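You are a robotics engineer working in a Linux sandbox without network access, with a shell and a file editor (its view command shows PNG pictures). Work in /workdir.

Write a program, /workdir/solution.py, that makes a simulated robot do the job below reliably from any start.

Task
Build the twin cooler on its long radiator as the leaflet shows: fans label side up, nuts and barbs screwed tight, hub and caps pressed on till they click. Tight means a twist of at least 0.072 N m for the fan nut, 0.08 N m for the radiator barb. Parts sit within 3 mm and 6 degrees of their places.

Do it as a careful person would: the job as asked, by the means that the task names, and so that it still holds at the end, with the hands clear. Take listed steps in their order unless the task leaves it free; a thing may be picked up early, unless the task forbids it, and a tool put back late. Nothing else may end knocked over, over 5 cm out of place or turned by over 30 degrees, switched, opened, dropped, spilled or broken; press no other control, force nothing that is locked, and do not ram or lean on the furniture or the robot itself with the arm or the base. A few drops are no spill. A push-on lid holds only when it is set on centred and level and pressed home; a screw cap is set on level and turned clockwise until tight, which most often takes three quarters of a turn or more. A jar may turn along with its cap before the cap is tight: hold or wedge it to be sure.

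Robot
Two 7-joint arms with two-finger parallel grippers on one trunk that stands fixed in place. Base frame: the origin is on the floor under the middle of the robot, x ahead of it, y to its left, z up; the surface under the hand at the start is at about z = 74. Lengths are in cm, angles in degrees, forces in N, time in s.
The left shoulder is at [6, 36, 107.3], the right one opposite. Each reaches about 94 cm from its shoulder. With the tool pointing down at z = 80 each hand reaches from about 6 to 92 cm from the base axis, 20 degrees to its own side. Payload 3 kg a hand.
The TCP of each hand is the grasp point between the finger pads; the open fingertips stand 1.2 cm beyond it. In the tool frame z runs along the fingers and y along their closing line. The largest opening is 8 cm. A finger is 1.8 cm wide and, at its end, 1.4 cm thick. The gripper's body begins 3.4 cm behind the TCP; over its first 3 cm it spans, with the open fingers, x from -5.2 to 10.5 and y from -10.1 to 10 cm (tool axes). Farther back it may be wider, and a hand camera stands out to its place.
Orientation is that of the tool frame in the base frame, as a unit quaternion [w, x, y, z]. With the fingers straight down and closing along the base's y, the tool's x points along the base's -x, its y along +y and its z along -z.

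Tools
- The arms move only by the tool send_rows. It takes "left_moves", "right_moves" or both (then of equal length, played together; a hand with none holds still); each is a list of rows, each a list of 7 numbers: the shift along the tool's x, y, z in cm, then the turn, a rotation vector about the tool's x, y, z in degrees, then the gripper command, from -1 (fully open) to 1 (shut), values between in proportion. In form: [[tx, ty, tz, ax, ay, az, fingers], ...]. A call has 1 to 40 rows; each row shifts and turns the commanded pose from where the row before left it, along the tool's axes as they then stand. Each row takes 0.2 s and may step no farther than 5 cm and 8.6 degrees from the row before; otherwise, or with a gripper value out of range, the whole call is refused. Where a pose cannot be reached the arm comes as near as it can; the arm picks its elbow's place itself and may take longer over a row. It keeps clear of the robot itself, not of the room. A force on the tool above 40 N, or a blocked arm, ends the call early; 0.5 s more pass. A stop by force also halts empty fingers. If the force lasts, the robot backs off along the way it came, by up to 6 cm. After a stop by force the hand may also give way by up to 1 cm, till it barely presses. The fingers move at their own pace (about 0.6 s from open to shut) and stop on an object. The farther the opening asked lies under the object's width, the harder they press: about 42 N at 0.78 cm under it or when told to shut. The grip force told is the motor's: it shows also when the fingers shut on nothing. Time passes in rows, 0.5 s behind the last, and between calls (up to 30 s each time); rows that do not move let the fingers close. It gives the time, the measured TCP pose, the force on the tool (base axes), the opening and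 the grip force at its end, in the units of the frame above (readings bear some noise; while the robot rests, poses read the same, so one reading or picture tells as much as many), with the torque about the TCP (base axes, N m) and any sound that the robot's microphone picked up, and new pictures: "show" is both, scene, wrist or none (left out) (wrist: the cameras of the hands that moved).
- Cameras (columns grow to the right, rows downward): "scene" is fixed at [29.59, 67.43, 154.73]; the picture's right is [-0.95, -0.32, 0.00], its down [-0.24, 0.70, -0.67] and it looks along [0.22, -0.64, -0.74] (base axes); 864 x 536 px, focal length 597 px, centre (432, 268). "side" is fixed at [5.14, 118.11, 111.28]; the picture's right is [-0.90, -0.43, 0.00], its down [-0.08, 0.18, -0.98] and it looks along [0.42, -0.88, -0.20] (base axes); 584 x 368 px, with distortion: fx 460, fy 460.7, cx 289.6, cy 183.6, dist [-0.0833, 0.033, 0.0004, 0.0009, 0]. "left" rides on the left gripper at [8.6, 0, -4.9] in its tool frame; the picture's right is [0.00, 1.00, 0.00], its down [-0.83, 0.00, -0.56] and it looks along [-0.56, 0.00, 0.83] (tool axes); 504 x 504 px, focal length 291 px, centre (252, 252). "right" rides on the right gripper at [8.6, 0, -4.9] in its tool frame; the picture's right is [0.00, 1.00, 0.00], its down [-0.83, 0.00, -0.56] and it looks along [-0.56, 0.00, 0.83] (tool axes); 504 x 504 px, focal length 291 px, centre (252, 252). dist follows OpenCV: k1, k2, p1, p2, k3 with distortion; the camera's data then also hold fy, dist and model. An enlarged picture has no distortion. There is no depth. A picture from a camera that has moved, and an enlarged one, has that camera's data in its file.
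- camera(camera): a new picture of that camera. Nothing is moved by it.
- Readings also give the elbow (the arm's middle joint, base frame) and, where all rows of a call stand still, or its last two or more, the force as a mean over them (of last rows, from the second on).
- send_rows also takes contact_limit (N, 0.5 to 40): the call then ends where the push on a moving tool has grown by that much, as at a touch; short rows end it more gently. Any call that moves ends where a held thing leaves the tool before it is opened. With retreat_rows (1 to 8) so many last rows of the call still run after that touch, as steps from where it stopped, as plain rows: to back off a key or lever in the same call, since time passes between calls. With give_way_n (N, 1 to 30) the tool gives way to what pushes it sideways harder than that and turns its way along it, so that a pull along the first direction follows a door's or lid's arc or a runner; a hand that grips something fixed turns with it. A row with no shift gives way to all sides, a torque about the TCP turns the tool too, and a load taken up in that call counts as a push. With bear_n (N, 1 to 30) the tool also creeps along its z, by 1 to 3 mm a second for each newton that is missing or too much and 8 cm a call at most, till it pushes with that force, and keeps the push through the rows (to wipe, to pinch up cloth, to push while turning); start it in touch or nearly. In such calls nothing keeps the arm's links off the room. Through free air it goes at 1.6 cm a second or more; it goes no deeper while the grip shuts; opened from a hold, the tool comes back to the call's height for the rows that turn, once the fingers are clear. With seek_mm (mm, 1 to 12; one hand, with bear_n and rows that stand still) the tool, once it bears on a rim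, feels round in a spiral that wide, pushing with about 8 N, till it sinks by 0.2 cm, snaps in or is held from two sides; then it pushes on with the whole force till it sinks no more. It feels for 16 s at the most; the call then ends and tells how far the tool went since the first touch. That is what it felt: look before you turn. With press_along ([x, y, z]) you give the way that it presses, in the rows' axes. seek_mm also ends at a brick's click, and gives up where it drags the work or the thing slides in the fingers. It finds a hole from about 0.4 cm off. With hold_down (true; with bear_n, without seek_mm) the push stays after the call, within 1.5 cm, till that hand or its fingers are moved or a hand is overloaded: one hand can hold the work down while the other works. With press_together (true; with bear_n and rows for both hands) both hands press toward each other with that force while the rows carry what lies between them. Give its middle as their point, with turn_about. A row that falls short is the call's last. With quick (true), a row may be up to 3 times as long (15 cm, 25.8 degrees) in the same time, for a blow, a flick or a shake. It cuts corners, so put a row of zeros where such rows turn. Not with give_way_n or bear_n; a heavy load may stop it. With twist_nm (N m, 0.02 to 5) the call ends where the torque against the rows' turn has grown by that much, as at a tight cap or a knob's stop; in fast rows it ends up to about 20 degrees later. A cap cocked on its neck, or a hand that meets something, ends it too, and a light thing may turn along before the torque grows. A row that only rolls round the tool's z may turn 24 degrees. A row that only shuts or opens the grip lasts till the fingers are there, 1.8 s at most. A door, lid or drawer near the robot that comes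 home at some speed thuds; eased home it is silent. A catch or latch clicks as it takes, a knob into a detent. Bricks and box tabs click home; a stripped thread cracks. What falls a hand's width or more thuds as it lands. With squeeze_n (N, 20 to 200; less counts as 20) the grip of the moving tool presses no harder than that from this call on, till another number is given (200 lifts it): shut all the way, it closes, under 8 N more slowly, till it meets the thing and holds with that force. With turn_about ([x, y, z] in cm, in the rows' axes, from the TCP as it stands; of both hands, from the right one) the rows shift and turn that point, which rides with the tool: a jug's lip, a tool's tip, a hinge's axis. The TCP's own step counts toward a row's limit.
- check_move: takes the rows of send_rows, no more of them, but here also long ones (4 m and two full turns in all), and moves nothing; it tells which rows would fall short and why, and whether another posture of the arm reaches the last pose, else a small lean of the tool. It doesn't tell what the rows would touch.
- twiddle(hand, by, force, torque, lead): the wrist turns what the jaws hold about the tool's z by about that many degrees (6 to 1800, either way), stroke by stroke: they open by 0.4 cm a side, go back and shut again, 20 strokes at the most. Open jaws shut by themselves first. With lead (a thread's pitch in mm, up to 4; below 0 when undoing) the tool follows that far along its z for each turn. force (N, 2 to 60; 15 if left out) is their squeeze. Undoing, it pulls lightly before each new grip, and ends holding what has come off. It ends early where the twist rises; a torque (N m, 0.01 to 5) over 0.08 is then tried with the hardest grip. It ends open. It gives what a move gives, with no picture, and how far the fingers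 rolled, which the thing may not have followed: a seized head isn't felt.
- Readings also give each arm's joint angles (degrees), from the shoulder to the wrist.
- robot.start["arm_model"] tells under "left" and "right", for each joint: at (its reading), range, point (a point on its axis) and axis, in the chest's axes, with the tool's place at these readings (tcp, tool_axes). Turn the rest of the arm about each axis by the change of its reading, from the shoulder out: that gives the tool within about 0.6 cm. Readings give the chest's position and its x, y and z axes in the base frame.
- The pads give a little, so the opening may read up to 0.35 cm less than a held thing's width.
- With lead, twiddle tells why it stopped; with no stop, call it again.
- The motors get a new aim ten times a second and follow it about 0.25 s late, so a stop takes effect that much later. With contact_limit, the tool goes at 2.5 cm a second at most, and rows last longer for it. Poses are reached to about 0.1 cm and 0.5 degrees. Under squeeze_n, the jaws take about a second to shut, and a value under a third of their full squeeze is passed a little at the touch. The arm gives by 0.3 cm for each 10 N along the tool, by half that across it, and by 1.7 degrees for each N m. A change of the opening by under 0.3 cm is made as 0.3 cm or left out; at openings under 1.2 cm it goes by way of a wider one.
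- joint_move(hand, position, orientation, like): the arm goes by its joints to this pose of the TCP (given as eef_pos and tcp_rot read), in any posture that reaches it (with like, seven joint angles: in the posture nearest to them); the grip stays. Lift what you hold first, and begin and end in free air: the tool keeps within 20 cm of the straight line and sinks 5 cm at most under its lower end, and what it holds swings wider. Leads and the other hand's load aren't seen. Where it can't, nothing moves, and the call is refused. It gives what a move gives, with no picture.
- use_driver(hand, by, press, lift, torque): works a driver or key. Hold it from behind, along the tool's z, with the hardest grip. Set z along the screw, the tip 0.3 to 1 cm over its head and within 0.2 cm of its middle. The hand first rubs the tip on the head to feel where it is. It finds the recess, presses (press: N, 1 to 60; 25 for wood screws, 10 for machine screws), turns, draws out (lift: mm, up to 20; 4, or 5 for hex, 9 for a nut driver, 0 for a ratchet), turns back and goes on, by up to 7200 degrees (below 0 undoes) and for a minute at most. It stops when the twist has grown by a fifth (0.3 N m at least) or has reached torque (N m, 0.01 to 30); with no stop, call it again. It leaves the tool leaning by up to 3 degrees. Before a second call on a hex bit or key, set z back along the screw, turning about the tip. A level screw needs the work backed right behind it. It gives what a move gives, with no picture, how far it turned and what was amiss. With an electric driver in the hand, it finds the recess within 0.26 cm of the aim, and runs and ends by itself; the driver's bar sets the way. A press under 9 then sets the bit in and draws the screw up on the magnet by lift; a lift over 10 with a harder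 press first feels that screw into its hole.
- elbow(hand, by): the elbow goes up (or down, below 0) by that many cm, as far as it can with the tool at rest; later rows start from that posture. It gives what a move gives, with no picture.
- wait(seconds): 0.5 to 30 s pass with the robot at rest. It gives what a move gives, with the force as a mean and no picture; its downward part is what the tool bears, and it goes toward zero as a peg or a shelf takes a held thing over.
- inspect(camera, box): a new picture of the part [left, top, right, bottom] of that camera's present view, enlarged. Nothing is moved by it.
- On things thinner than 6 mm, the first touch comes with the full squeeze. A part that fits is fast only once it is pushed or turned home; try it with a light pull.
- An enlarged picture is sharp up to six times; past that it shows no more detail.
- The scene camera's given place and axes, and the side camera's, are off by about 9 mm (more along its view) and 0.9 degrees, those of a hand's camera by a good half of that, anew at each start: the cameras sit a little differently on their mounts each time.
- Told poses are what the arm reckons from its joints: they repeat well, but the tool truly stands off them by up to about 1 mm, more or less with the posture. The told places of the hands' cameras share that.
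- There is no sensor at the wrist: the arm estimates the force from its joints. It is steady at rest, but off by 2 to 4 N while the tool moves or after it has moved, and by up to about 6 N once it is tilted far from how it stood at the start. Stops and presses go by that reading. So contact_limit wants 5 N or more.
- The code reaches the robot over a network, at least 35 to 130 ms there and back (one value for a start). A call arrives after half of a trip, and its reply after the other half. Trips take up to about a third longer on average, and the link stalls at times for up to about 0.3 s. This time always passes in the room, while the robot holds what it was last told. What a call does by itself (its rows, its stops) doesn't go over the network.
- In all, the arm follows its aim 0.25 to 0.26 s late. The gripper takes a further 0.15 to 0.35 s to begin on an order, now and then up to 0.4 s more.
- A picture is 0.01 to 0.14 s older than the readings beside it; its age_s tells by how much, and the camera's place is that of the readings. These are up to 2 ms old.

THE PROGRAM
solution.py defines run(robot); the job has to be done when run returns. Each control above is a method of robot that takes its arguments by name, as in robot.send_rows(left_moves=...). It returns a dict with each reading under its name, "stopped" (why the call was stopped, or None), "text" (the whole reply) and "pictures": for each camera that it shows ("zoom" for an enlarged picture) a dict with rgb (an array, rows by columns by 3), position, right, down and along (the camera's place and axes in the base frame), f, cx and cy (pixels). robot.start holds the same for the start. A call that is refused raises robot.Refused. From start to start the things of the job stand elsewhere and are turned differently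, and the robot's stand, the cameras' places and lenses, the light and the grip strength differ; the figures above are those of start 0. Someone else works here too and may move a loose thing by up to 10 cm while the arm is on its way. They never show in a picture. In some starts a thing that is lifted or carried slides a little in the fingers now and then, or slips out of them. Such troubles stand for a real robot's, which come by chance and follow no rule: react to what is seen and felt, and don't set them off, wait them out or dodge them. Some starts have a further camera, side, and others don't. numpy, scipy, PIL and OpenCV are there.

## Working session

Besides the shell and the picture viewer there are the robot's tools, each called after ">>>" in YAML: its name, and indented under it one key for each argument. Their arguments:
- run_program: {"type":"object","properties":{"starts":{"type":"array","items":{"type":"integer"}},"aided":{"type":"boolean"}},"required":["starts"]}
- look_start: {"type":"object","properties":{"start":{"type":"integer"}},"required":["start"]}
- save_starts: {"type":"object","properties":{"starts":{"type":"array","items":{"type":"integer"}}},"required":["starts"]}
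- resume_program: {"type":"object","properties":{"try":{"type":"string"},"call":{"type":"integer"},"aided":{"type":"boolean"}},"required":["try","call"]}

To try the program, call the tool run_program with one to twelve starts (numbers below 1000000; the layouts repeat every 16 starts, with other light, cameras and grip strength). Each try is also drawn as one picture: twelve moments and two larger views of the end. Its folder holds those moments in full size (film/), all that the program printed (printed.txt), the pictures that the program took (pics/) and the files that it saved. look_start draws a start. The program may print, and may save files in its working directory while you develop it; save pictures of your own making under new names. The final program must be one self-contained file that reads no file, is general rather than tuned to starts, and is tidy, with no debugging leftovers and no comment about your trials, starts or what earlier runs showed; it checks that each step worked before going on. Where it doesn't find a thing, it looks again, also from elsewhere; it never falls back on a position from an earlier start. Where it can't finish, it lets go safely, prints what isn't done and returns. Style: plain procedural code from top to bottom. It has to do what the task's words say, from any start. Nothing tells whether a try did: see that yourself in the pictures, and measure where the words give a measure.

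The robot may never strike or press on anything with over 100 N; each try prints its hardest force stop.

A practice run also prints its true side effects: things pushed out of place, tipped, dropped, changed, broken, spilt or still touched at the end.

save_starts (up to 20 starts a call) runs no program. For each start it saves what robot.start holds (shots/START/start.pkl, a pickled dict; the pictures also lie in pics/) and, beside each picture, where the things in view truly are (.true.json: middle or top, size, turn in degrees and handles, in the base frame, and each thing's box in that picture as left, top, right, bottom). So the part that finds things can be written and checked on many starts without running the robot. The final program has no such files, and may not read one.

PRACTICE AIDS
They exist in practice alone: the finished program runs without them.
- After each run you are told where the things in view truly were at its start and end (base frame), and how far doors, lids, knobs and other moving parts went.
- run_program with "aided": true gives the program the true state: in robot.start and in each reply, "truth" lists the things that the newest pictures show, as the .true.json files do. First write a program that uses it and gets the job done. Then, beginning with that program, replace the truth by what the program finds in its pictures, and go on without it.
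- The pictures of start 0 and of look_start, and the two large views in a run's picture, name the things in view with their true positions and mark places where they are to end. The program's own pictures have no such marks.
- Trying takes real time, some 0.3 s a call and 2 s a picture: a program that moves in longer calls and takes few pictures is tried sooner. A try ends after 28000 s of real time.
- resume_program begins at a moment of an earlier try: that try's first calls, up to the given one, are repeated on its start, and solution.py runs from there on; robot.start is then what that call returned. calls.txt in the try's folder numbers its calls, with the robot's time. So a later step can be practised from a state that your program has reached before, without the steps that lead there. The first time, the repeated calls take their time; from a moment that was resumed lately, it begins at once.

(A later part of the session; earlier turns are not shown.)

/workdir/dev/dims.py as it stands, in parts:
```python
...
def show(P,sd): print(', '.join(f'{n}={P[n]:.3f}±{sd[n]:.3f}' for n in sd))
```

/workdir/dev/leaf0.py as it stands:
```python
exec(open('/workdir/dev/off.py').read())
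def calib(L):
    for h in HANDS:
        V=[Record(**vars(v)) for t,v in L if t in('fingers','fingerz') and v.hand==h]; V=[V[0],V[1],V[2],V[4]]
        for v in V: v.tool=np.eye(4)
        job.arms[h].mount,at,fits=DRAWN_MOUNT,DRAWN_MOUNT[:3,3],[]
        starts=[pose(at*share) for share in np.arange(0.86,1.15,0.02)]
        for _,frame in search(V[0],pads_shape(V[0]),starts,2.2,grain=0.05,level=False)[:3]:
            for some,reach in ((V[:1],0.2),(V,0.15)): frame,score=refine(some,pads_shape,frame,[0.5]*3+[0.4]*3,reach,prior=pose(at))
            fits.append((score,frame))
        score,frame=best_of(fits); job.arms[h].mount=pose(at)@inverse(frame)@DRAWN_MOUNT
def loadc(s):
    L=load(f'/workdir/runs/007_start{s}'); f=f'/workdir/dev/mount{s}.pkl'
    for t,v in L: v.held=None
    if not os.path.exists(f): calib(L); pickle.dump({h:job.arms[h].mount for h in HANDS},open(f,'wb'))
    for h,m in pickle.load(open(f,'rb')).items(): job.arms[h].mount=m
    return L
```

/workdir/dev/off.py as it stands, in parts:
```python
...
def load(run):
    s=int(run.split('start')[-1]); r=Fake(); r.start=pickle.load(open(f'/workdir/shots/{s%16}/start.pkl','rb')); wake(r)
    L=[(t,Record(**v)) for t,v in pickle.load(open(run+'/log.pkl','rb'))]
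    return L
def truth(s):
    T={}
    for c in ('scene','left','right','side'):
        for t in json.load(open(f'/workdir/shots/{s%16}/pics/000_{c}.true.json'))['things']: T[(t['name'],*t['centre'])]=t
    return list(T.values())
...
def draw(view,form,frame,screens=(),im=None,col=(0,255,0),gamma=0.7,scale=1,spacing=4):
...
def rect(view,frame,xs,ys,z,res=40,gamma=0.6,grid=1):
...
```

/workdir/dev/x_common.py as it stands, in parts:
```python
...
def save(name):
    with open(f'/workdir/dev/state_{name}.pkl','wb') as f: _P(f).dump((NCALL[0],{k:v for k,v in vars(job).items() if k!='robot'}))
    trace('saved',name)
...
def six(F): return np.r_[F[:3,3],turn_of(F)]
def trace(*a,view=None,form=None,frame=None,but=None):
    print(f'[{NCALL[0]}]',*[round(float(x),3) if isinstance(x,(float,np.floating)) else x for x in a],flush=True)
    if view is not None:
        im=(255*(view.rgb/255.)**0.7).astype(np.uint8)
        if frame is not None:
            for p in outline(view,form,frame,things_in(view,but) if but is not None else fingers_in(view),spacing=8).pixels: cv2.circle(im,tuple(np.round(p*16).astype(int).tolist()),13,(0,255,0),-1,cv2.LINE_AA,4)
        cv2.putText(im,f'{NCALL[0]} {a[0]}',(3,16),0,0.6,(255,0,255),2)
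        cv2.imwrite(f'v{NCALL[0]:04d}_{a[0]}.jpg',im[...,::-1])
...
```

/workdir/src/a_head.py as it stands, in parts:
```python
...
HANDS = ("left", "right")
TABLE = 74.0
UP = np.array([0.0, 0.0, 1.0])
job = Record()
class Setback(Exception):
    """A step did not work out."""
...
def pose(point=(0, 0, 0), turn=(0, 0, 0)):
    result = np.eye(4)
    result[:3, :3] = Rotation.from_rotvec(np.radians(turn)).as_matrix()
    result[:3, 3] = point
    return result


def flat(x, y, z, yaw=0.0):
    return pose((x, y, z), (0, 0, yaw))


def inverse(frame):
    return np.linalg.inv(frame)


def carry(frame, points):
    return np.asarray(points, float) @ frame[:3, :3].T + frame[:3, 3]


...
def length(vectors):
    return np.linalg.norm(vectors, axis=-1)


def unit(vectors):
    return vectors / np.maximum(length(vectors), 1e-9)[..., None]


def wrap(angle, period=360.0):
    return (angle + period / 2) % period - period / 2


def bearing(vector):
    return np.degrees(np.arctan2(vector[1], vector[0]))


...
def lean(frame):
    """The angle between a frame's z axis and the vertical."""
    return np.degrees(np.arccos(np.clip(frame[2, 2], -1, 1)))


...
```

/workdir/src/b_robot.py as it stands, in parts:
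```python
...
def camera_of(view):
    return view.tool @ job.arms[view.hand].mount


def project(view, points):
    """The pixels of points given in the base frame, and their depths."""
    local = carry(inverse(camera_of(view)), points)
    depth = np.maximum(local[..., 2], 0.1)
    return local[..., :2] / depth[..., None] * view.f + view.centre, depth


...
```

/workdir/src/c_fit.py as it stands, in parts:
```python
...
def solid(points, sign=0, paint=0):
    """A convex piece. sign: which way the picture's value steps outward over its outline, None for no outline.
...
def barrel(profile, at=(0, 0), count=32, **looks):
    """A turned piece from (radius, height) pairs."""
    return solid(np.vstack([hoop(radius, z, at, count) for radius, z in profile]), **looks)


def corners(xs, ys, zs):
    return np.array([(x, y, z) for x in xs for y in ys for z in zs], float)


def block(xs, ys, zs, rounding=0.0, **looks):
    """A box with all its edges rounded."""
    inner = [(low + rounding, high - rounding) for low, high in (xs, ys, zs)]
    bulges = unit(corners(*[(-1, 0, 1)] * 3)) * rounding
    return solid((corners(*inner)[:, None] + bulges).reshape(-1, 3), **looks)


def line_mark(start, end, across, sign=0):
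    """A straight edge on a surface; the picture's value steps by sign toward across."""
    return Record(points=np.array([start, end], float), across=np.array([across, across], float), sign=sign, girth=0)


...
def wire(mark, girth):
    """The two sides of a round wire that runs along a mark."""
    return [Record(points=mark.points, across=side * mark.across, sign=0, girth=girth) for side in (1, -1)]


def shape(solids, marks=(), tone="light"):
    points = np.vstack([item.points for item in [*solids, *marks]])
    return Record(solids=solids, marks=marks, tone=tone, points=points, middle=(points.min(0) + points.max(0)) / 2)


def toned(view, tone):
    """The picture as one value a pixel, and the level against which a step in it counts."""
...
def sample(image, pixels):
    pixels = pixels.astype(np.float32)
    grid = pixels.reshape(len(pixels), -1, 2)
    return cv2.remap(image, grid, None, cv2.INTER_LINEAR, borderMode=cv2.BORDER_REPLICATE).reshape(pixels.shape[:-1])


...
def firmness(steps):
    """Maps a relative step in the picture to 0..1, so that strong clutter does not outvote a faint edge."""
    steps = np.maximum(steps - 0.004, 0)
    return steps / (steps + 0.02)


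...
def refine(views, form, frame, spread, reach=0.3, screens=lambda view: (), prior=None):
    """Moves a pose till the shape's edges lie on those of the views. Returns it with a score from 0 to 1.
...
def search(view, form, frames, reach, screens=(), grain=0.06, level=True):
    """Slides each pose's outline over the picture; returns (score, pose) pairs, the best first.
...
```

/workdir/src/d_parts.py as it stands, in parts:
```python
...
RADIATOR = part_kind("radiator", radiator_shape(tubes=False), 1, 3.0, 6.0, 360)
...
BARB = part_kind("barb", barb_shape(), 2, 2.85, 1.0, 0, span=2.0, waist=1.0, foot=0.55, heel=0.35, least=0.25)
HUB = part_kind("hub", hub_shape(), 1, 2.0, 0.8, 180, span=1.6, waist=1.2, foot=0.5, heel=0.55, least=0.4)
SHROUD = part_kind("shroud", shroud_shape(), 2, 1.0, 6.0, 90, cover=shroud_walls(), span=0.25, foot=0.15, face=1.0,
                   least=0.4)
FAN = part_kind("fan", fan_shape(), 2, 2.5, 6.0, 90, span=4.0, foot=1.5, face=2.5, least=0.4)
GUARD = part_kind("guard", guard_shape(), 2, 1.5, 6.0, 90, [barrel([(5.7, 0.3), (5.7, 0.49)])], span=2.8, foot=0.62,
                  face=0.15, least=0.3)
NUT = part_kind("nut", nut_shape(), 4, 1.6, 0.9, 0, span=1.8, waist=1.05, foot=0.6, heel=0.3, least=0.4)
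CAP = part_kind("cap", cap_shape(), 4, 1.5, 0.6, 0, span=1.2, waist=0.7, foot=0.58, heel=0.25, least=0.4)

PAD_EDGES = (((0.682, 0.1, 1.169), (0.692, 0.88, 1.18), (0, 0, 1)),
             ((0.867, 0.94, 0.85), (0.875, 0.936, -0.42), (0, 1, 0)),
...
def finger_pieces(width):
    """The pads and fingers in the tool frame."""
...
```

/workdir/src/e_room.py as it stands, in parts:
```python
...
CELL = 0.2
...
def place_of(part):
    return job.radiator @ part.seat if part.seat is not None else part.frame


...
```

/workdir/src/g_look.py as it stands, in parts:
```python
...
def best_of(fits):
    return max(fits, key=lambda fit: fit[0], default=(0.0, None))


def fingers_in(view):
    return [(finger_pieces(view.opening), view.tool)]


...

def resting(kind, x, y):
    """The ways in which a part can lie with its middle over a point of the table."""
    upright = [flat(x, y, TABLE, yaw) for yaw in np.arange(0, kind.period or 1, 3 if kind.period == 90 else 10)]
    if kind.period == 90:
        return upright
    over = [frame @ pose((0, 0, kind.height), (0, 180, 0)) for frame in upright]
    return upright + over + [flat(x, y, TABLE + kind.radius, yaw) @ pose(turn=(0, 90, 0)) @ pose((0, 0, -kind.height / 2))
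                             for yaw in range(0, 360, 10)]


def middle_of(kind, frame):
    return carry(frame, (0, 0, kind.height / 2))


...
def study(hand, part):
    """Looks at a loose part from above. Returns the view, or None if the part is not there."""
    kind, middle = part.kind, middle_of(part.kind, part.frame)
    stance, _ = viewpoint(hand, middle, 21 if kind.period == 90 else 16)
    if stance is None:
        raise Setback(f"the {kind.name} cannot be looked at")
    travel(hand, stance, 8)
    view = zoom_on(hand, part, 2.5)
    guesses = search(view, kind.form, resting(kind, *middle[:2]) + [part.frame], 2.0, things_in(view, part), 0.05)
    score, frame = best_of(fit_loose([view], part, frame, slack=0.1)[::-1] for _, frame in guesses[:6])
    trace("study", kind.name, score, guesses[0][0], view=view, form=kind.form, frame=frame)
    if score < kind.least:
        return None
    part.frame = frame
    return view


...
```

View /workdir/pics/a.png

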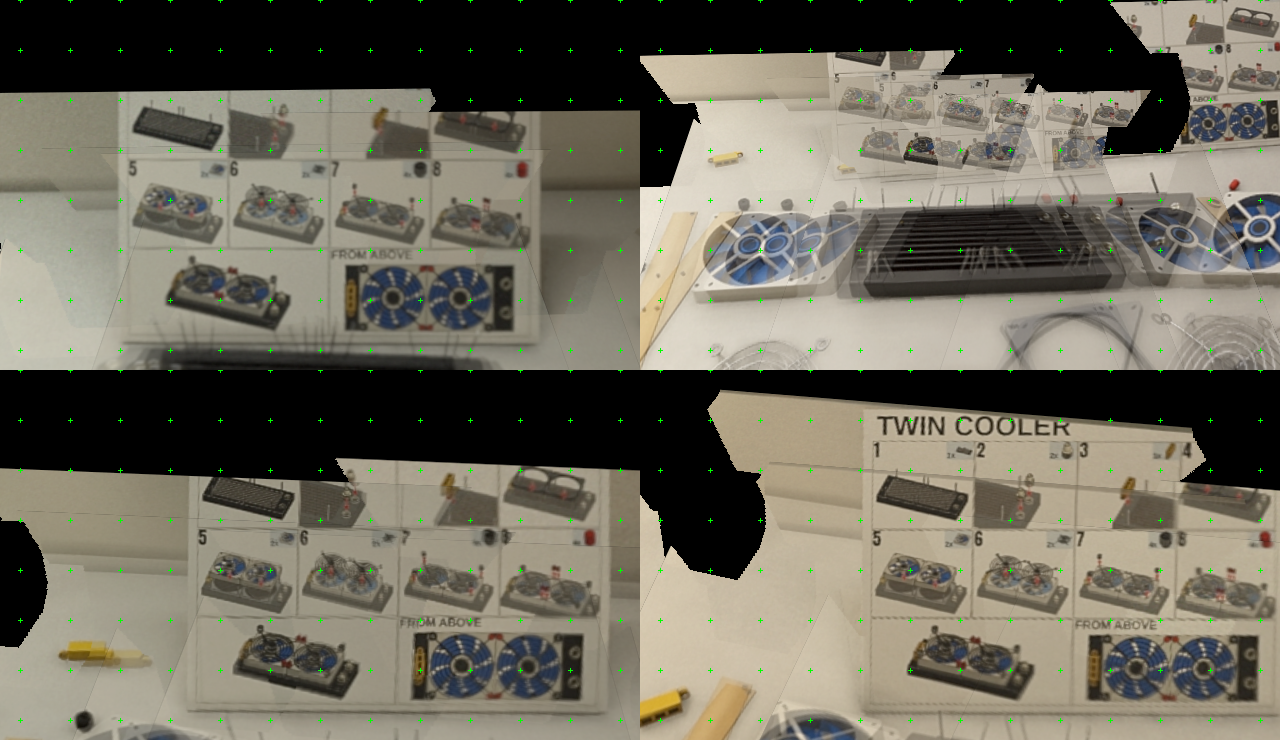

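```bash
cd /workdir; cat > src/f_survey.py <<'E'
# ---------------------------------------------------------------- the survey from high up

PLAN, PLAN_SIZE = flat(15, -85, TABLE), (450, 750)
STATIONS = {"left": ((46, 24, 34), (76, 24, 18), (58, -2, 28)), "right": ((44, -40, 34), (76, -40, 18), (58, -20, 28))}
QUARTERS = ([0, 0, 270, 270], [234, 0, 504, 270], [0, 170, 270, 440], [234, 170, 504, 440])


def onto(view, image, frame, size, cell=CELL):
    """An image of a view as it lies on the x-y plane of a frame; rows run along y and columns along x."""
    lens = np.array([[view.f, 0, view.centre[0]], [0, view.f, view.centre[1]], [0, 0, 1]])
    mapping = lens @ (inverse(camera_of(view)) @ frame)[:3, [0, 1, 3]] * [cell, cell, 1]
    return cv2.warpPerspective(image, mapping, size, flags=cv2.INTER_LINEAR | cv2.WARP_INVERSE_MAP)


def blot(view, pieces, frame):
    """Marks where some pieces hide the table in a view."""
    free = vars(view).setdefault("free", np.ones(view.rgb.shape[:2], np.float32))
    for piece in pieces:
        pixels, depths = project(view, carry(frame, piece.points))
        if (depths > 1).sum() > 3:
            rim = cv2.convexHull(np.clip(pixels[depths > 1], -20000, 20000).astype(np.int32))
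            cv2.fillConvexPoly(free, rim, 0)
            cv2.polylines(free, [rim], True, 0, 5)


def cue(view, name):
    """How much each pixel of a survey picture has of some look, from 0 to 1."""
    red, green, blue = cv2.split(cv2.GaussianBlur(view.rgb.astype(np.float32), (0, 0), 1.0) + 4)
    light = (red + green + blue) / 3
    span = int(view.f / 42 * (16 if name == "black" else 4.5))
    paper = cv2.blur(cv2.morphologyEx(light, cv2.MORPH_CLOSE, np.ones((span, span))), (span // 2, span // 2))
    dark = 1 - np.maximum(red, blue) / paper
    value = {"black": 5 * (dark - 0.45), "dark": 3 * (dark - 0.3), "grey": 4 * (1 - light / paper - 0.08),
             "red": 3 * (1 - 1.7 * green / red), "yellow": 3 * (1 - 2.6 * blue / green), "blue": 4 * (1 - 1.3 * red / blue),
             "wood": 6 * (1 - 1.5 * blue / red), "glitter": 12 * np.abs(light - cv2.GaussianBlur(light, (0, 0), 3)) / paper - 0.2}
    return np.clip(value[name], 0, 1)


def mosaic(views, images, height):
    """The mean of some images of the views over the plan, taken at a height above the table."""
    total, weight = np.zeros(PLAN_SIZE[::-1], np.float32), 1e-3
    for view, image in zip(views, images):
        frame = pose(UP * height) @ PLAN
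        total += onto(view, image * view.free, frame, PLAN_SIZE)
        weight += onto(view, view.free, frame, PLAN_SIZE)
    return total / weight


def plan_points():
    columns, rows = np.meshgrid(*map(np.arange, PLAN_SIZE))
    return carry(PLAN, np.dstack([columns, rows, 0 * rows]) * CELL)


def on_table(points, margin):
    return (carry(inverse(job.corner), points)[..., :2] > margin).all(-1)


def peaks(response, apart, count, least):
    """The highest spots of a map over the plan, as (value, point) pairs."""
    points, found = plan_points(), []
    response = response * on_table(points, 0.3)
    while len(found) < count and response.max() > least:
        found.append((float(response.max()), points[np.unravel_index(response.argmax(), response.shape)]))
        response[length(points - found[-1][1]) < apart] = 0
    return found


def ring_filter(image, bands):
    """The weighted sum of an image's means over some rings (inner radius, outer radius, weight) round each cell."""
    half = int(bands[-1][1] / CELL) + 1
    radii = np.hypot(*np.mgrid[-half:half + 1, -half:half + 1]) * CELL
    rings = [(radii >= inner) & (radii <= outer) for inner, outer, _ in bands]
    return cv2.filter2D(image, -1, sum(ring * band[2] / ring.sum() for ring, band in zip(rings, bands)))


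def best_views(views, points, count=3):
    """The views that show most of some points, the steepest first."""
    def merit(view):
        seen = sample(np.pad(view.free, 1), project(view, points)[0][None] + 1).mean()
        return seen + 0.3 * unit(camera_of(view)[:3, 3] - points.mean(0))[2] if seen > 0.15 else 0
    return [view for view in sorted(views, key=merit, reverse=True)[:count] if merit(view)]


def fit_from_afar(views, form, guesses, reach, tries=3):
    """The score and pose of a shape that lies near one of some level poses."""
    views = best_views(views, carry(guesses[0], form.points[::max(1, len(form.points) // 200)]))
    if not views:
        return 0.0, guesses[0]
    found = search(views[0], form, guesses, reach, fingers_in(views[0]), 0.08 + length(np.ptp(form.points, axis=0)) / 200)
    return best_of(refine(views, form, frame, [0.5, 0.5, 0.08, 0.1, 0.1, 3], 0.4, fingers_in)[::-1] for _, frame in found[:tries])


def find_corner(views):
    """The pose of the table's front right corner."""
    slopes = []
    for view in views:
        plan, free = (onto(view, image, PLAN, PLAN_SIZE) for image in (toned(view, "light")[0], view.free))
        inside = cv2.erode(free, np.ones((7, 7))) > 0.99
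        slopes.append([firmness(step) * inside for step in np.gradient(np.log(cv2.GaussianBlur(plan, (0, 0), 1) + 10))] + [inside])
    sideways, ahead, seen = np.sum(slopes, 0, dtype=np.float32)
    x, y = job.radiator[:2, 3]
    fits = []
    for yaw in np.arange(-6, 6.1, 0.5):
        turn = flat(x, y, TABLE, yaw)

        def along(slope, points):
            return sample(slope / (seen + 1e-3), carry(inverse(PLAN) @ turn, points)[..., :2] / CELL).mean(1)
        fronts, rights = np.arange(-48, -12, 0.1), np.arange(-70, -32, 0.1)
        front = along(ahead, corners(fronts, range(-35, 45), (0,)).reshape(len(fronts), -1, 3))
        right = along(sideways, corners(range(-20, 30), rights, (0,)).reshape(-1, len(rights), 3).swapaxes(0, 1))
        fits.append((front.max() + 0.5 * right.max(), turn @ flat(fronts[front.argmax()], rights[right.argmax()], 0)))
    trace("corner", best_of(fits)[0], six(best_of(fits)[1]))
    return best_of(fits)[1]


def first_sight_of_radiator(views):
    """The score and pose of the bare radiator, the largest black thing on the table."""
    black = (mosaic(views, [cue(view, "black") for view in views], 2.8) > 0.5).astype(np.uint8)
    black = cv2.morphologyEx(cv2.morphologyEx(black, cv2.MORPH_CLOSE, np.ones((7, 7))), cv2.MORPH_OPEN, np.ones((15, 15)))
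    fits = []
    for contour in cv2.findContours(black, cv2.RETR_EXTERNAL, cv2.CHAIN_APPROX_SIMPLE)[0]:
        middle, sides, angle = cv2.minAreaRect(contour)
        if 8 < min(sides) * CELL < 18 and 22 < max(sides) * CELL < 40:
            for flip in (0, 180):
                yaw = angle + 90 * (sides[0] < sides[1]) + flip
                guesses = [flat(*carry(PLAN, np.array([*middle, 0]) * CELL), yaw + turn) for turn in range(-6, 7, 2)]
                fits.append(fit_from_afar(views, RADIATOR.form, guesses, 4, 2))
    trace("radiator fits", np.array([fit[0] for fit in fits]))
    return best_of(fits)


def find_leaflet(views):
    """The pose of the leaflet: the leaning plane behind the radiator on which the views' print agrees."""
    prints = []
    for view in views:
        light = np.log(cv2.GaussianBlur(toned(view, "light")[0], (0, 0), 1.2) + 10)
        prints.append(np.tanh(25 * np.gradient(light, axis=1)) * cv2.erode(view.free, np.ones((11, 11))))
    fits = []
    for yaw in range(-27, 28, 3):
        for back in np.arange(4, 34, 0.6):
            foot = flat(*job.radiator[:3, 3], yaw) @ flat(back, 0, 0)
            layers = np.array([onto(view, image, foot @ SLOPE @ pose((3, -45, 0)), (50, 180), 0.5)
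                               for view, image in zip(views, prints)])
            match = np.convolve((layers.sum(0) ** 2 - (layers ** 2).sum(0)).sum(1), np.ones(79), "same")
            fits.append((match.max(), foot @ flat(0, match.argmax() * 0.5 - 45, 0)))
    foot = best_of(fits)[1]
    fits = [refine(views, LEAFLET, foot @ flat(0, aside, 0), [0.5, 0.5, 0.05, 0.1, 0.1, 1.5], 0.8, fingers_in)[::-1]
            for aside in np.arange(-4, 4.1, 1.0)]
    trace("leaflet", best_of(fits)[0], six(foot), six(best_of(fits)[1]))
    return best_of(fits)[1]


def find_strips(views):
    """The wooden strips, as (shape, pose) pairs."""
    wood = mosaic(views, [cue(view, "wood") for view in views], 0.4) * on_table(plan_points(), 0.5).astype(np.float32)
    response = cv2.blur(wood, (135, 15)) - 0.8 * cv2.blur(wood, (135, 45))
    strips = []
    for _, point in peaks(response, 30, 2, 0.1):
        guesses = [flat(*point, bearing(job.corner[:3, 0]) + yaw) for yaw in range(-4, 5)]
        form = STRIPS[int(point[1] < job.radiator[1, 3])]
        score, frame = fit_from_afar(views, form, guesses, 3, 2)
        trace("strip", score, six(frame))
        strips.append((form, frame))
    return strips


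def find_parts(views, kind, count):
    """Up to count loose parts of a kind."""
    name, height, bands = SIGNS[kind.name]
    response = ring_filter(mosaic(views, [cue(view, name) for view in views], height), bands)
    found = []
    for strength, point in peaks(response, 1.6 * kind.radius + 0.4, count + 3, 0.12):
        if all(length(point[:2] - spot[:2]) > 1.5 or name != kind.name for name, spot in job.mistakes):
            score, frame = fit_from_afar(views, kind.form, resting(kind, point), 0.6 + kind.radius / 5)
            trace("  cand", kind.name, point[:2], strength, score, lean(frame))
            if score > 0.6 * kind.least:
                found.append((score * strength, frame))
    found.sort(key=lambda fit: -fit[0])
    return [Record(kind=kind, frame=frame, seat=None, grip=None) for _, frame in found[:count]]


def take_stock(views):
    """Replaces the loose parts by those that the views show."""
    job.parts = [part for part in job.parts if part.seat is not None or any(arm.held is part for arm in job.arms.values())]
    known = [(RADIATOR.bulk, job.radiator)] + [(part.kind.bulk, place_of(part)) for part in job.parts if part.seat is not None]
    known += [([piece for piece in pieces if np.ptp(piece.points[:, 2]) > 0.45], frame) for pieces, frame in job.fixtures[1:]]
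    for kind in (FAN, SHROUD, GUARD, HUB, CAP, NUT, BARB):
        for view in views:
            for pieces, frame in known:
                blot(view, pieces, frame)
        missing = kind.count - sum(part.kind is kind for part in job.parts)
        found = find_parts(views, kind, missing) if missing else []
        job.parts += found
        known = [(kind.cover if kind is SHROUD else kind.bulk, part.frame) for part in found]


def size_up_room(views, ahead):
    """Finds the radiator and all that is fixed: the table's corner, the wall beside it, the leaflet and the strips."""
    score, job.radiator = first_sight_of_radiator(views)
    if score < 0.3:
        raise Setback("the radiator was not found")
    leaflet = find_leaflet(ahead)
    for view in views:
        blot(view, LEAFLET.solids, leaflet)
    job.corner = find_corner(views)
    job.fixtures = [([WALL], job.corner), (LEAFLET.solids, leaflet)] + [(form.solids, frame) for form, frame in find_strips(views)]


E
python3 - <<'E'
s=open('/workdir/src/d_parts.py').read()
s=s.replace('''PAD_EDGES =''','''# How each kind shows from high up: its look, the height of that, and the rings round its middle that have it or lack it.
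SIGNS = {"fan": ("blue", 1.8, [(2.2, 5.4, 1.5), (6.2, 7, -1)]), "shroud": ("grey", 1.0, [(4.4, 5.2, -1), (5.7, 6.05, 1)]),
         "guard": ("dark", 1.3, [(0, 1.3, 1), (1.8, 3, -1)]), "hub": ("yellow", 1.2, [(0, 1.1, 1), (3.4, 4, -1)]),
         "cap": ("red", 0.7, [(0, 0.6, 1), (1.4, 1.8, -0.5)]), "nut": ("dark", 1.0, [(0, 0.8, 1), (1.5, 2, -1)]),
         "barb": ("glitter", 1.2, [(0, 1.1, 1.5), (2.2, 2.8, -1)])}

SLOPE = pose(turn=(0, -58, 0))


def leaflet_shape():
    """The leaning board with its ruled lines, and the foot behind it."""
    lines = [((1.6, y, 0), (27.9, y, 0), (0, 1, 0)) for y in (-20.3, 0, 20.3)]
    lines += [((10.3, y, 0), (27.9, y, 0), (0, 1, 0)) for y in (-10.15, 10.15)]
    lines += [((x, -20.3, 0), (x, 20.3, 0), (1, 0, 0)) for x in (1.6, 10.3, 19.1, 27.9)]
    board = carry(SLOPE, corners((0.3, 31.2), (-21, 21), (0,)))
    return shape([solid(np.vstack([board, board * [1, 1, 0]]), sign=None)],
                 [side for line in lines for side in wire(line_mark(*carry(SLOPE, line)), 0.15)])


def strip_shape(pegs, cups=()):
    return shape([block((-14, 14), (-1.7, 1.7), (0, 0.4), sign=-1)]
                 + [barrel([(0.2, 0.4), (0.2, 1.0)], (x, 0), 8, sign=None) for x in pegs]
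                 + [barrel([(1.1, 0.4), (1.1, 1.0)], (x, 0), 16, sign=None) for x in cups], tone="yellow")


LEAFLET = leaflet_shape()
STRIPS = strip_shape(()), strip_shape(())
WALL = block((-40, 90), (-20, -2.2), (0, 90))

PAD_EDGES =''')
open('/workdir/src/d_parts.py','w').write(s)
s=open('/workdir/src/g_look.py').read()
s=s.replace('''def resting(kind, x, y):
    """The ways in which a part can lie with its middle over a point of the table."""
    upright = [flat(x, y, TABLE, yaw) for''','''def resting(kind, point):
    """The ways in which a part can rest with its middle over a point."""
    upright = [flat(*point, yaw) for''')
s=s.replace("[flat(x, y, TABLE + kind.radius, yaw) @","[flat(*point + UP * kind.radius, yaw) @")
s=s.replace("resting(kind, *middle[:2])","resting(kind, np.array([*middle[:2], TABLE]))")
open('/workdir/src/g_look.py','w').write(s)
E
cat > dev/sv.py <<'E'
exec(open('/workdir/dev/leaf0.py').read())
N={'radiator barb':'barb','fan hub':'hub','fan shroud':'shroud','radiator fan':'fan','finger guard':'guard','fan nut':'nut','stud cap':'cap'}
def old_views(s):
    L=loadc(s); R=[v for t,v in L if t=='rad']; ahead=[R[3],R[9]]+[job.arms[h].lens for h in HANDS]
    views=[v for t,v in L if t=='quad']
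    for v in views+ahead: blot(v,finger_pieces(v.opening),v.tool)
    job.parts=[]; job.mistakes=[]
    return views,ahead
def compare(s):
    T=truth(s); bad=[]
    for t in T:
        if t['name'] in N:
            P=[p for p in job.parts if p.kind.name==N[t['name']]]
            d=min([length(middle_of(p.kind,p.frame)[:2]-t['centre'][:2]) for p in P],default=99)
            if d>0.35: bad.append((N[t['name']],t['centre'],round(d,2)))
        else: print('  rad err',carry(job.radiator,(0.6,0,0))[:2]-t['centre'][:2],round(wrap(bearing(job.radiator[:3,0])-t['yaw']),2))
    print('  found',len(job.parts),'bad',bad)
E
cat > /tmp/t.py <<'E'
exec(open('/workdir/dev/sv.py').read())
ims=[]
for s in (0,1,2,3,7,9,11,12,13):
    views,ahead=old_views(s); t0=time.time(); print('start',s)
    size_up_room(views,ahead); print(time.time()-t0)
    pickle.dump((job.radiator,job.corner,[f for _,f in job.fixtures]),open(f'/workdir/dev/room{s}.pkl','wb'))
E
python3 /tmp/t.py
```

```text
start 0
[0] radiator fits [0.526 0.429 0.086 0.077]
[0] leaflet 0.28 [ 74.901 -10.245  73.938   0.      0.     -3.   ] [ 75.018 -10.969  73.917   0.002  -0.101  -2.458]
[0] corner 1.214 [ 33.14  -57.754  74.      0.      0.      0.   ]
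[0] strip 0.564 [ 55.884 -44.745  74.997   0.003  -0.033   0.042]
[0] strip 0.595 [55.869 27.902 74.982  0.07  -0.027  0.129]
3.346925735473633
start 1
[0] radiator fits [0.533 0.643]
[0] leaflet 0.318 [ 81.862 -20.6    73.959   0.      0.      3.   ] [ 82.173 -21.778  73.886   0.149  -0.089   4.377]
[0] corner 1.227 [ 38.04  -62.949  74.      0.      0.      0.   ]
[0] strip 0.574 [ 60.027 -49.757  74.82   -0.111   0.019  -0.003]
[0] strip 0.594 [60.594 22.911 75.284 -0.059  0.049  0.105]
2.707216262817383
start 2
[0] radiator fits [0.583 0.707 0.213 0.225]
[0] leaflet 0.323 [67.749 -4.359 73.863  0.     0.    -3.   ] [68.16  -2.649 73.836 -0.084 -0.155 -4.42 ]
[0] corner 1.349 [ 23.    -52.997  74.      0.      0.      0.   ]
[0] strip 0.596 [ 46.277 -40.035  75.284   0.013   0.052  -0.114]
[0] strip 0.602 [45.368 32.609 75.193  0.178  0.057  0.042]
3.054615020751953
start 3
[0] radiator fits [0.446 0.606]
[0] leaflet 0.259 [ 71.566 -13.849  73.73    0.      0.     12.   ] [ 72.387 -17.958  73.837   0.078  -0.146  12.173]
[0] corner 1.289 [ 28.257 -53.03   74.      0.      0.      0.   ]
[0] strip 0.607 [ 50.546 -39.997  75.291   0.005  -0.051  -0.044]
[0] strip 0.543 [51.048 32.79  74.86   0.182  0.089  0.116]
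2.7514567375183105
start 7
[0] radiator fits [0.444 0.592 0.117 0.125]
[0] leaflet 0.302 [ 82.334 -19.167  73.942   0.      0.      6.   ] [ 82.364 -17.825  73.873   0.114  -0.015   7.372]
[0] corner 1.252 [ 38.02  -68.007  74.      0.      0.      0.   ]
[0] strip 0.712 [ 60.887 -54.647  74.823  -0.203   0.046  -0.053]
[0] strip 0.451 [60.56  18.115 74.982  0.078  0.025  0.164]
2.968601942062378
start 9
[0] radiator fits [0.485 0.382 0.126 0.129]
[0] leaflet 0.288 [81.396  3.701 73.861  0.     0.    -6.   ] [82.244  7.497 73.813  0.018  0.032 -5.177]
[0] corner 1.303 [ 38.062 -52.807  74.      0.      0.      0.   ]
[0] strip 0.62 [ 60.706 -39.912  75.322   0.      0.064   0.002]
[0] strip 0.626 [59.866 32.878 74.639  0.126  0.021  0.223]
2.8267905712127686
start 11
[0] radiator fits [0.496 0.479]
[0] leaflet 0.309 [82.462  1.78  73.945  0.     0.     9.   ] [82.474  3.649 73.916  0.016 -0.015  8.186]
[0] corner 1.366 [ 38.001 -53.074  74.      0.      0.      0.   ]
[0] strip 0.561 [ 60.103 -40.075  75.168  -0.006   0.019   0.041]
[0] strip 0.62 [59.9   32.674 74.844  0.187  0.027  0.159]
2.4973230361938477
start 12
[0] radiator fits [0.48  0.606 0.165 0.16 ]
[0] leaflet 0.326 [ 77.275 -22.682  73.867   0.      0.     18.   ] [ 76.414 -20.753  73.883   0.14   -0.142  17.922]
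[0] corner 1.345 [ 33.084 -72.985  74.      0.      0.      0.   ]
[0] strip 0.687 [55.854 13.307 75.131 -0.041  0.039 -0.05 ]
[0] strip 0.652 [ 54.984 -59.8    74.458  -0.191  -0.027   0.043]
2.8769280910491943
start 13
[0] radiator fits [0.468 0.368 0.139 0.137]
[0] leaflet 0.361 [78.423 -3.656 73.925  0.     0.     3.   ] [77.936 -1.756 73.821 -0.017 -0.154  3.546]
[0] corner 1.294 [ 33.191 -53.132  74.      0.      0.      0.   ]
[0] strip 0.58 [ 55.142 -40.124  75.295  -0.01   -0.081  -0.154]
[0] strip 0.594 [55.765 32.688 74.856  0.179 -0.013  0.059]
2.8470330238342285
```

```bash
cd /workdir; cat > /tmp/t.py <<'E'
exec(open('/workdir/dev/sv.py').read())
ims=[]; rows=[]
for s in (1,3,9,12):
    views,ahead=old_views(s); rad,corner,F=pickle.load(open(f'/workdir/dev/room{s}.pkl','rb'))
    ims.append(cv2.resize(draw(ahead[3] if s!=9 else ahead[2],LEAFLET,F[1],spacing=6),(360,360),interpolation=cv2.INTER_AREA))
    if s in (1,9):
      for f in F[2:]:
        f=flat(*f[:2,3],74,0)
        for v in best_views(views,carry(f,corners((-14,-7,0,7,14),(0,),(0,))),2):
            rows.append(rect(v,f,(-18,18),(-2.6,2.6),0.4,res=40,grid=2)[:208,:1440]); print(s,camera_of(v)[:3,3]-f[:3,3])
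Image.fromarray(np.vstack([np.hstack(ims)]+rows[:4])).save('pics/a.png')
E
python3 /tmp/t.py
```

```text
1 [ 5.897  9.657 41.643]
1 [-14.803   9.677  41.692]
1 [ 3.278 -2.757 42.546]
1 [ 3.278 -2.757 42.546]
9 [ 4.45   0.125 42.988]
9 [ 4.45   0.125 42.988]
9 [  3.833 -12.238  42.419]
9 [-15.348 -12.198  42.399]
```

View /workdir/pics/a.png

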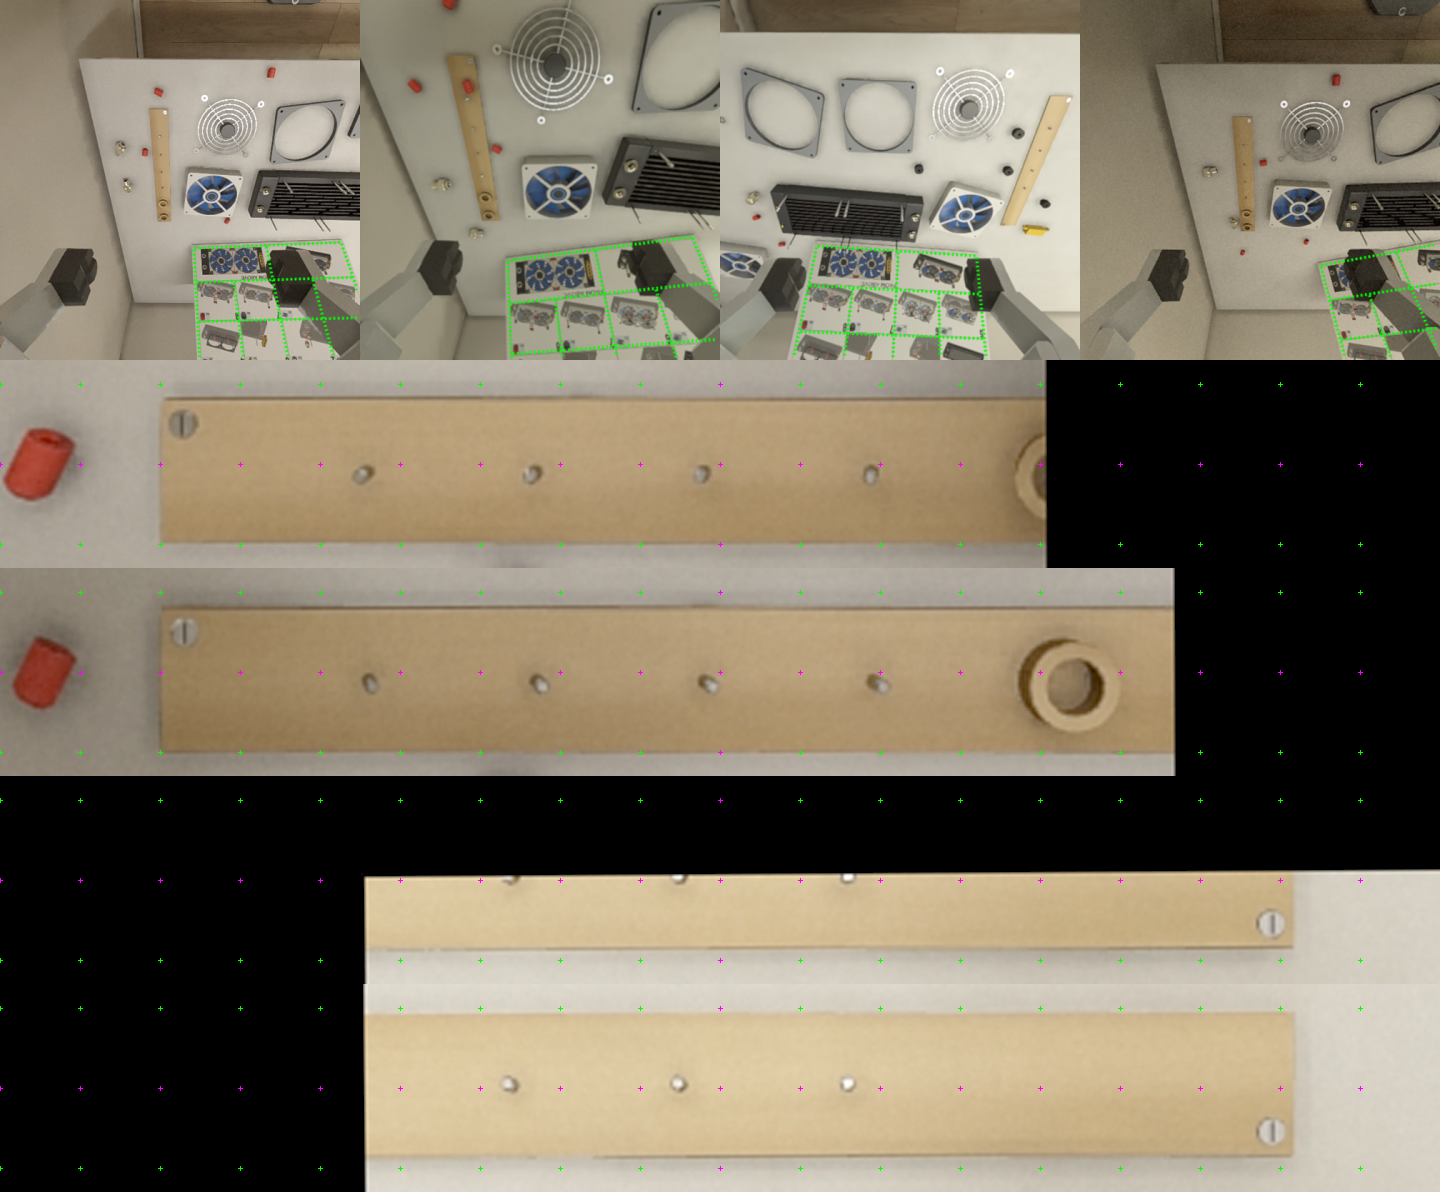

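```bash
cd /workdir; cat > /tmp/t.py <<'E'
exec(open('/workdir/dev/sv.py').read())
rows=[]
for s in (9,):
    views,ahead=old_views(s); rad,corner,F=pickle.load(open(f'/workdir/dev/room{s}.pkl','rb'))
    for y in (13,85.7):
        f=flat(*(corner[:2,3]+[22.5,y]),74,0)
        for v in best_views(views,carry(f,corners((-14,-7,0,7,14),(0,),(0,))),3)[:3]:
            rows.append(rect(v,f,(-18,18),(-2.2,2.2),0.4,res=40,grid=2)[:176,:1440]); print(s,camera_of(v)[:3,3]-f[:3,3])
Image.fromarray(np.vstack(rows)).save('pics/a.png')
for s in (0,1,2,3,7,9,11,12,13):
    views,ahead=old_views(s); rad,corner,F=pickle.load(open(f'/workdir/dev/room{s}.pkl','rb'))
    for y in (13,85.7):
        f=flat(*(corner[:2,3]+[22.5,y]),74,0); V=best_views(views,carry(f,corners((-14,-7,0,7,14),(0,),(0,))),4)
        r=[(refine(V,shape([block((-L,L),(-1.8,1.8),(0,.4),sign=-1)],tone='yellow'),f,[.5,.5,.01,.01,.01,1],0.6,fingers_in)[::-1],L) for L in np.arange(14,15.2,.1)]
        (sc,fr),L=max(r,key=lambda a:a[0][0]); print(s,round(sc,2),round(L,2),fr[:3,3]-corner[:3,3],end=' | ')
    print()
E
python3 /tmp/t.py
```

```text
9 [ 4.594  0.02  42.988]
9 [ 4.594  0.03  42.988]
9 [ 4.594  0.02  42.988]
9 [  3.137 -12.253  42.419]
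9 [-16.043 -12.213  42.399]
9 [  3.137 -12.253  42.419]
0 0.71 14.5 [22.4   12.889 -0.015] | 0 0.73 14.5 [22.37  85.846 -0.025] | 
1 0.76 14.5 [22.496 12.983 -0.012] | 1 0.78 14.5 [22.422 85.957 -0.004] | 
2 0.81 15.0 [22.121 12.97   0.   ] | 2 0.73 14.5 [22.411 85.999 -0.02 ] | 
3 0.75 14.4 [22.498 13.045  0.004] | 3 0.69 14.5 [22.299 86.078 -0.022] | 
7 0.71 14.5 [22.564 13.061 -0.022] | 7 0.81 14.5 [22.316 86.089 -0.006] | 
9 0.82 14.5 [22.483 12.89  -0.008] | 9 0.62 14.5 [22.326 85.902 -0.023] | 
11 0.84 14.9 [23.068 12.997 -0.008] | 11 0.67 14.5 [22.435 86.024 -0.023] | 
12 0.51 14.5 [22.349 12.942 -0.032] | 12 0.73 14.5 [22.52  86.096 -0.028] | 
13 0.74 14.5 [22.333 13.006 -0.027] | 13 0.68 14.5 [22.206 86.094 -0.027] | 
```

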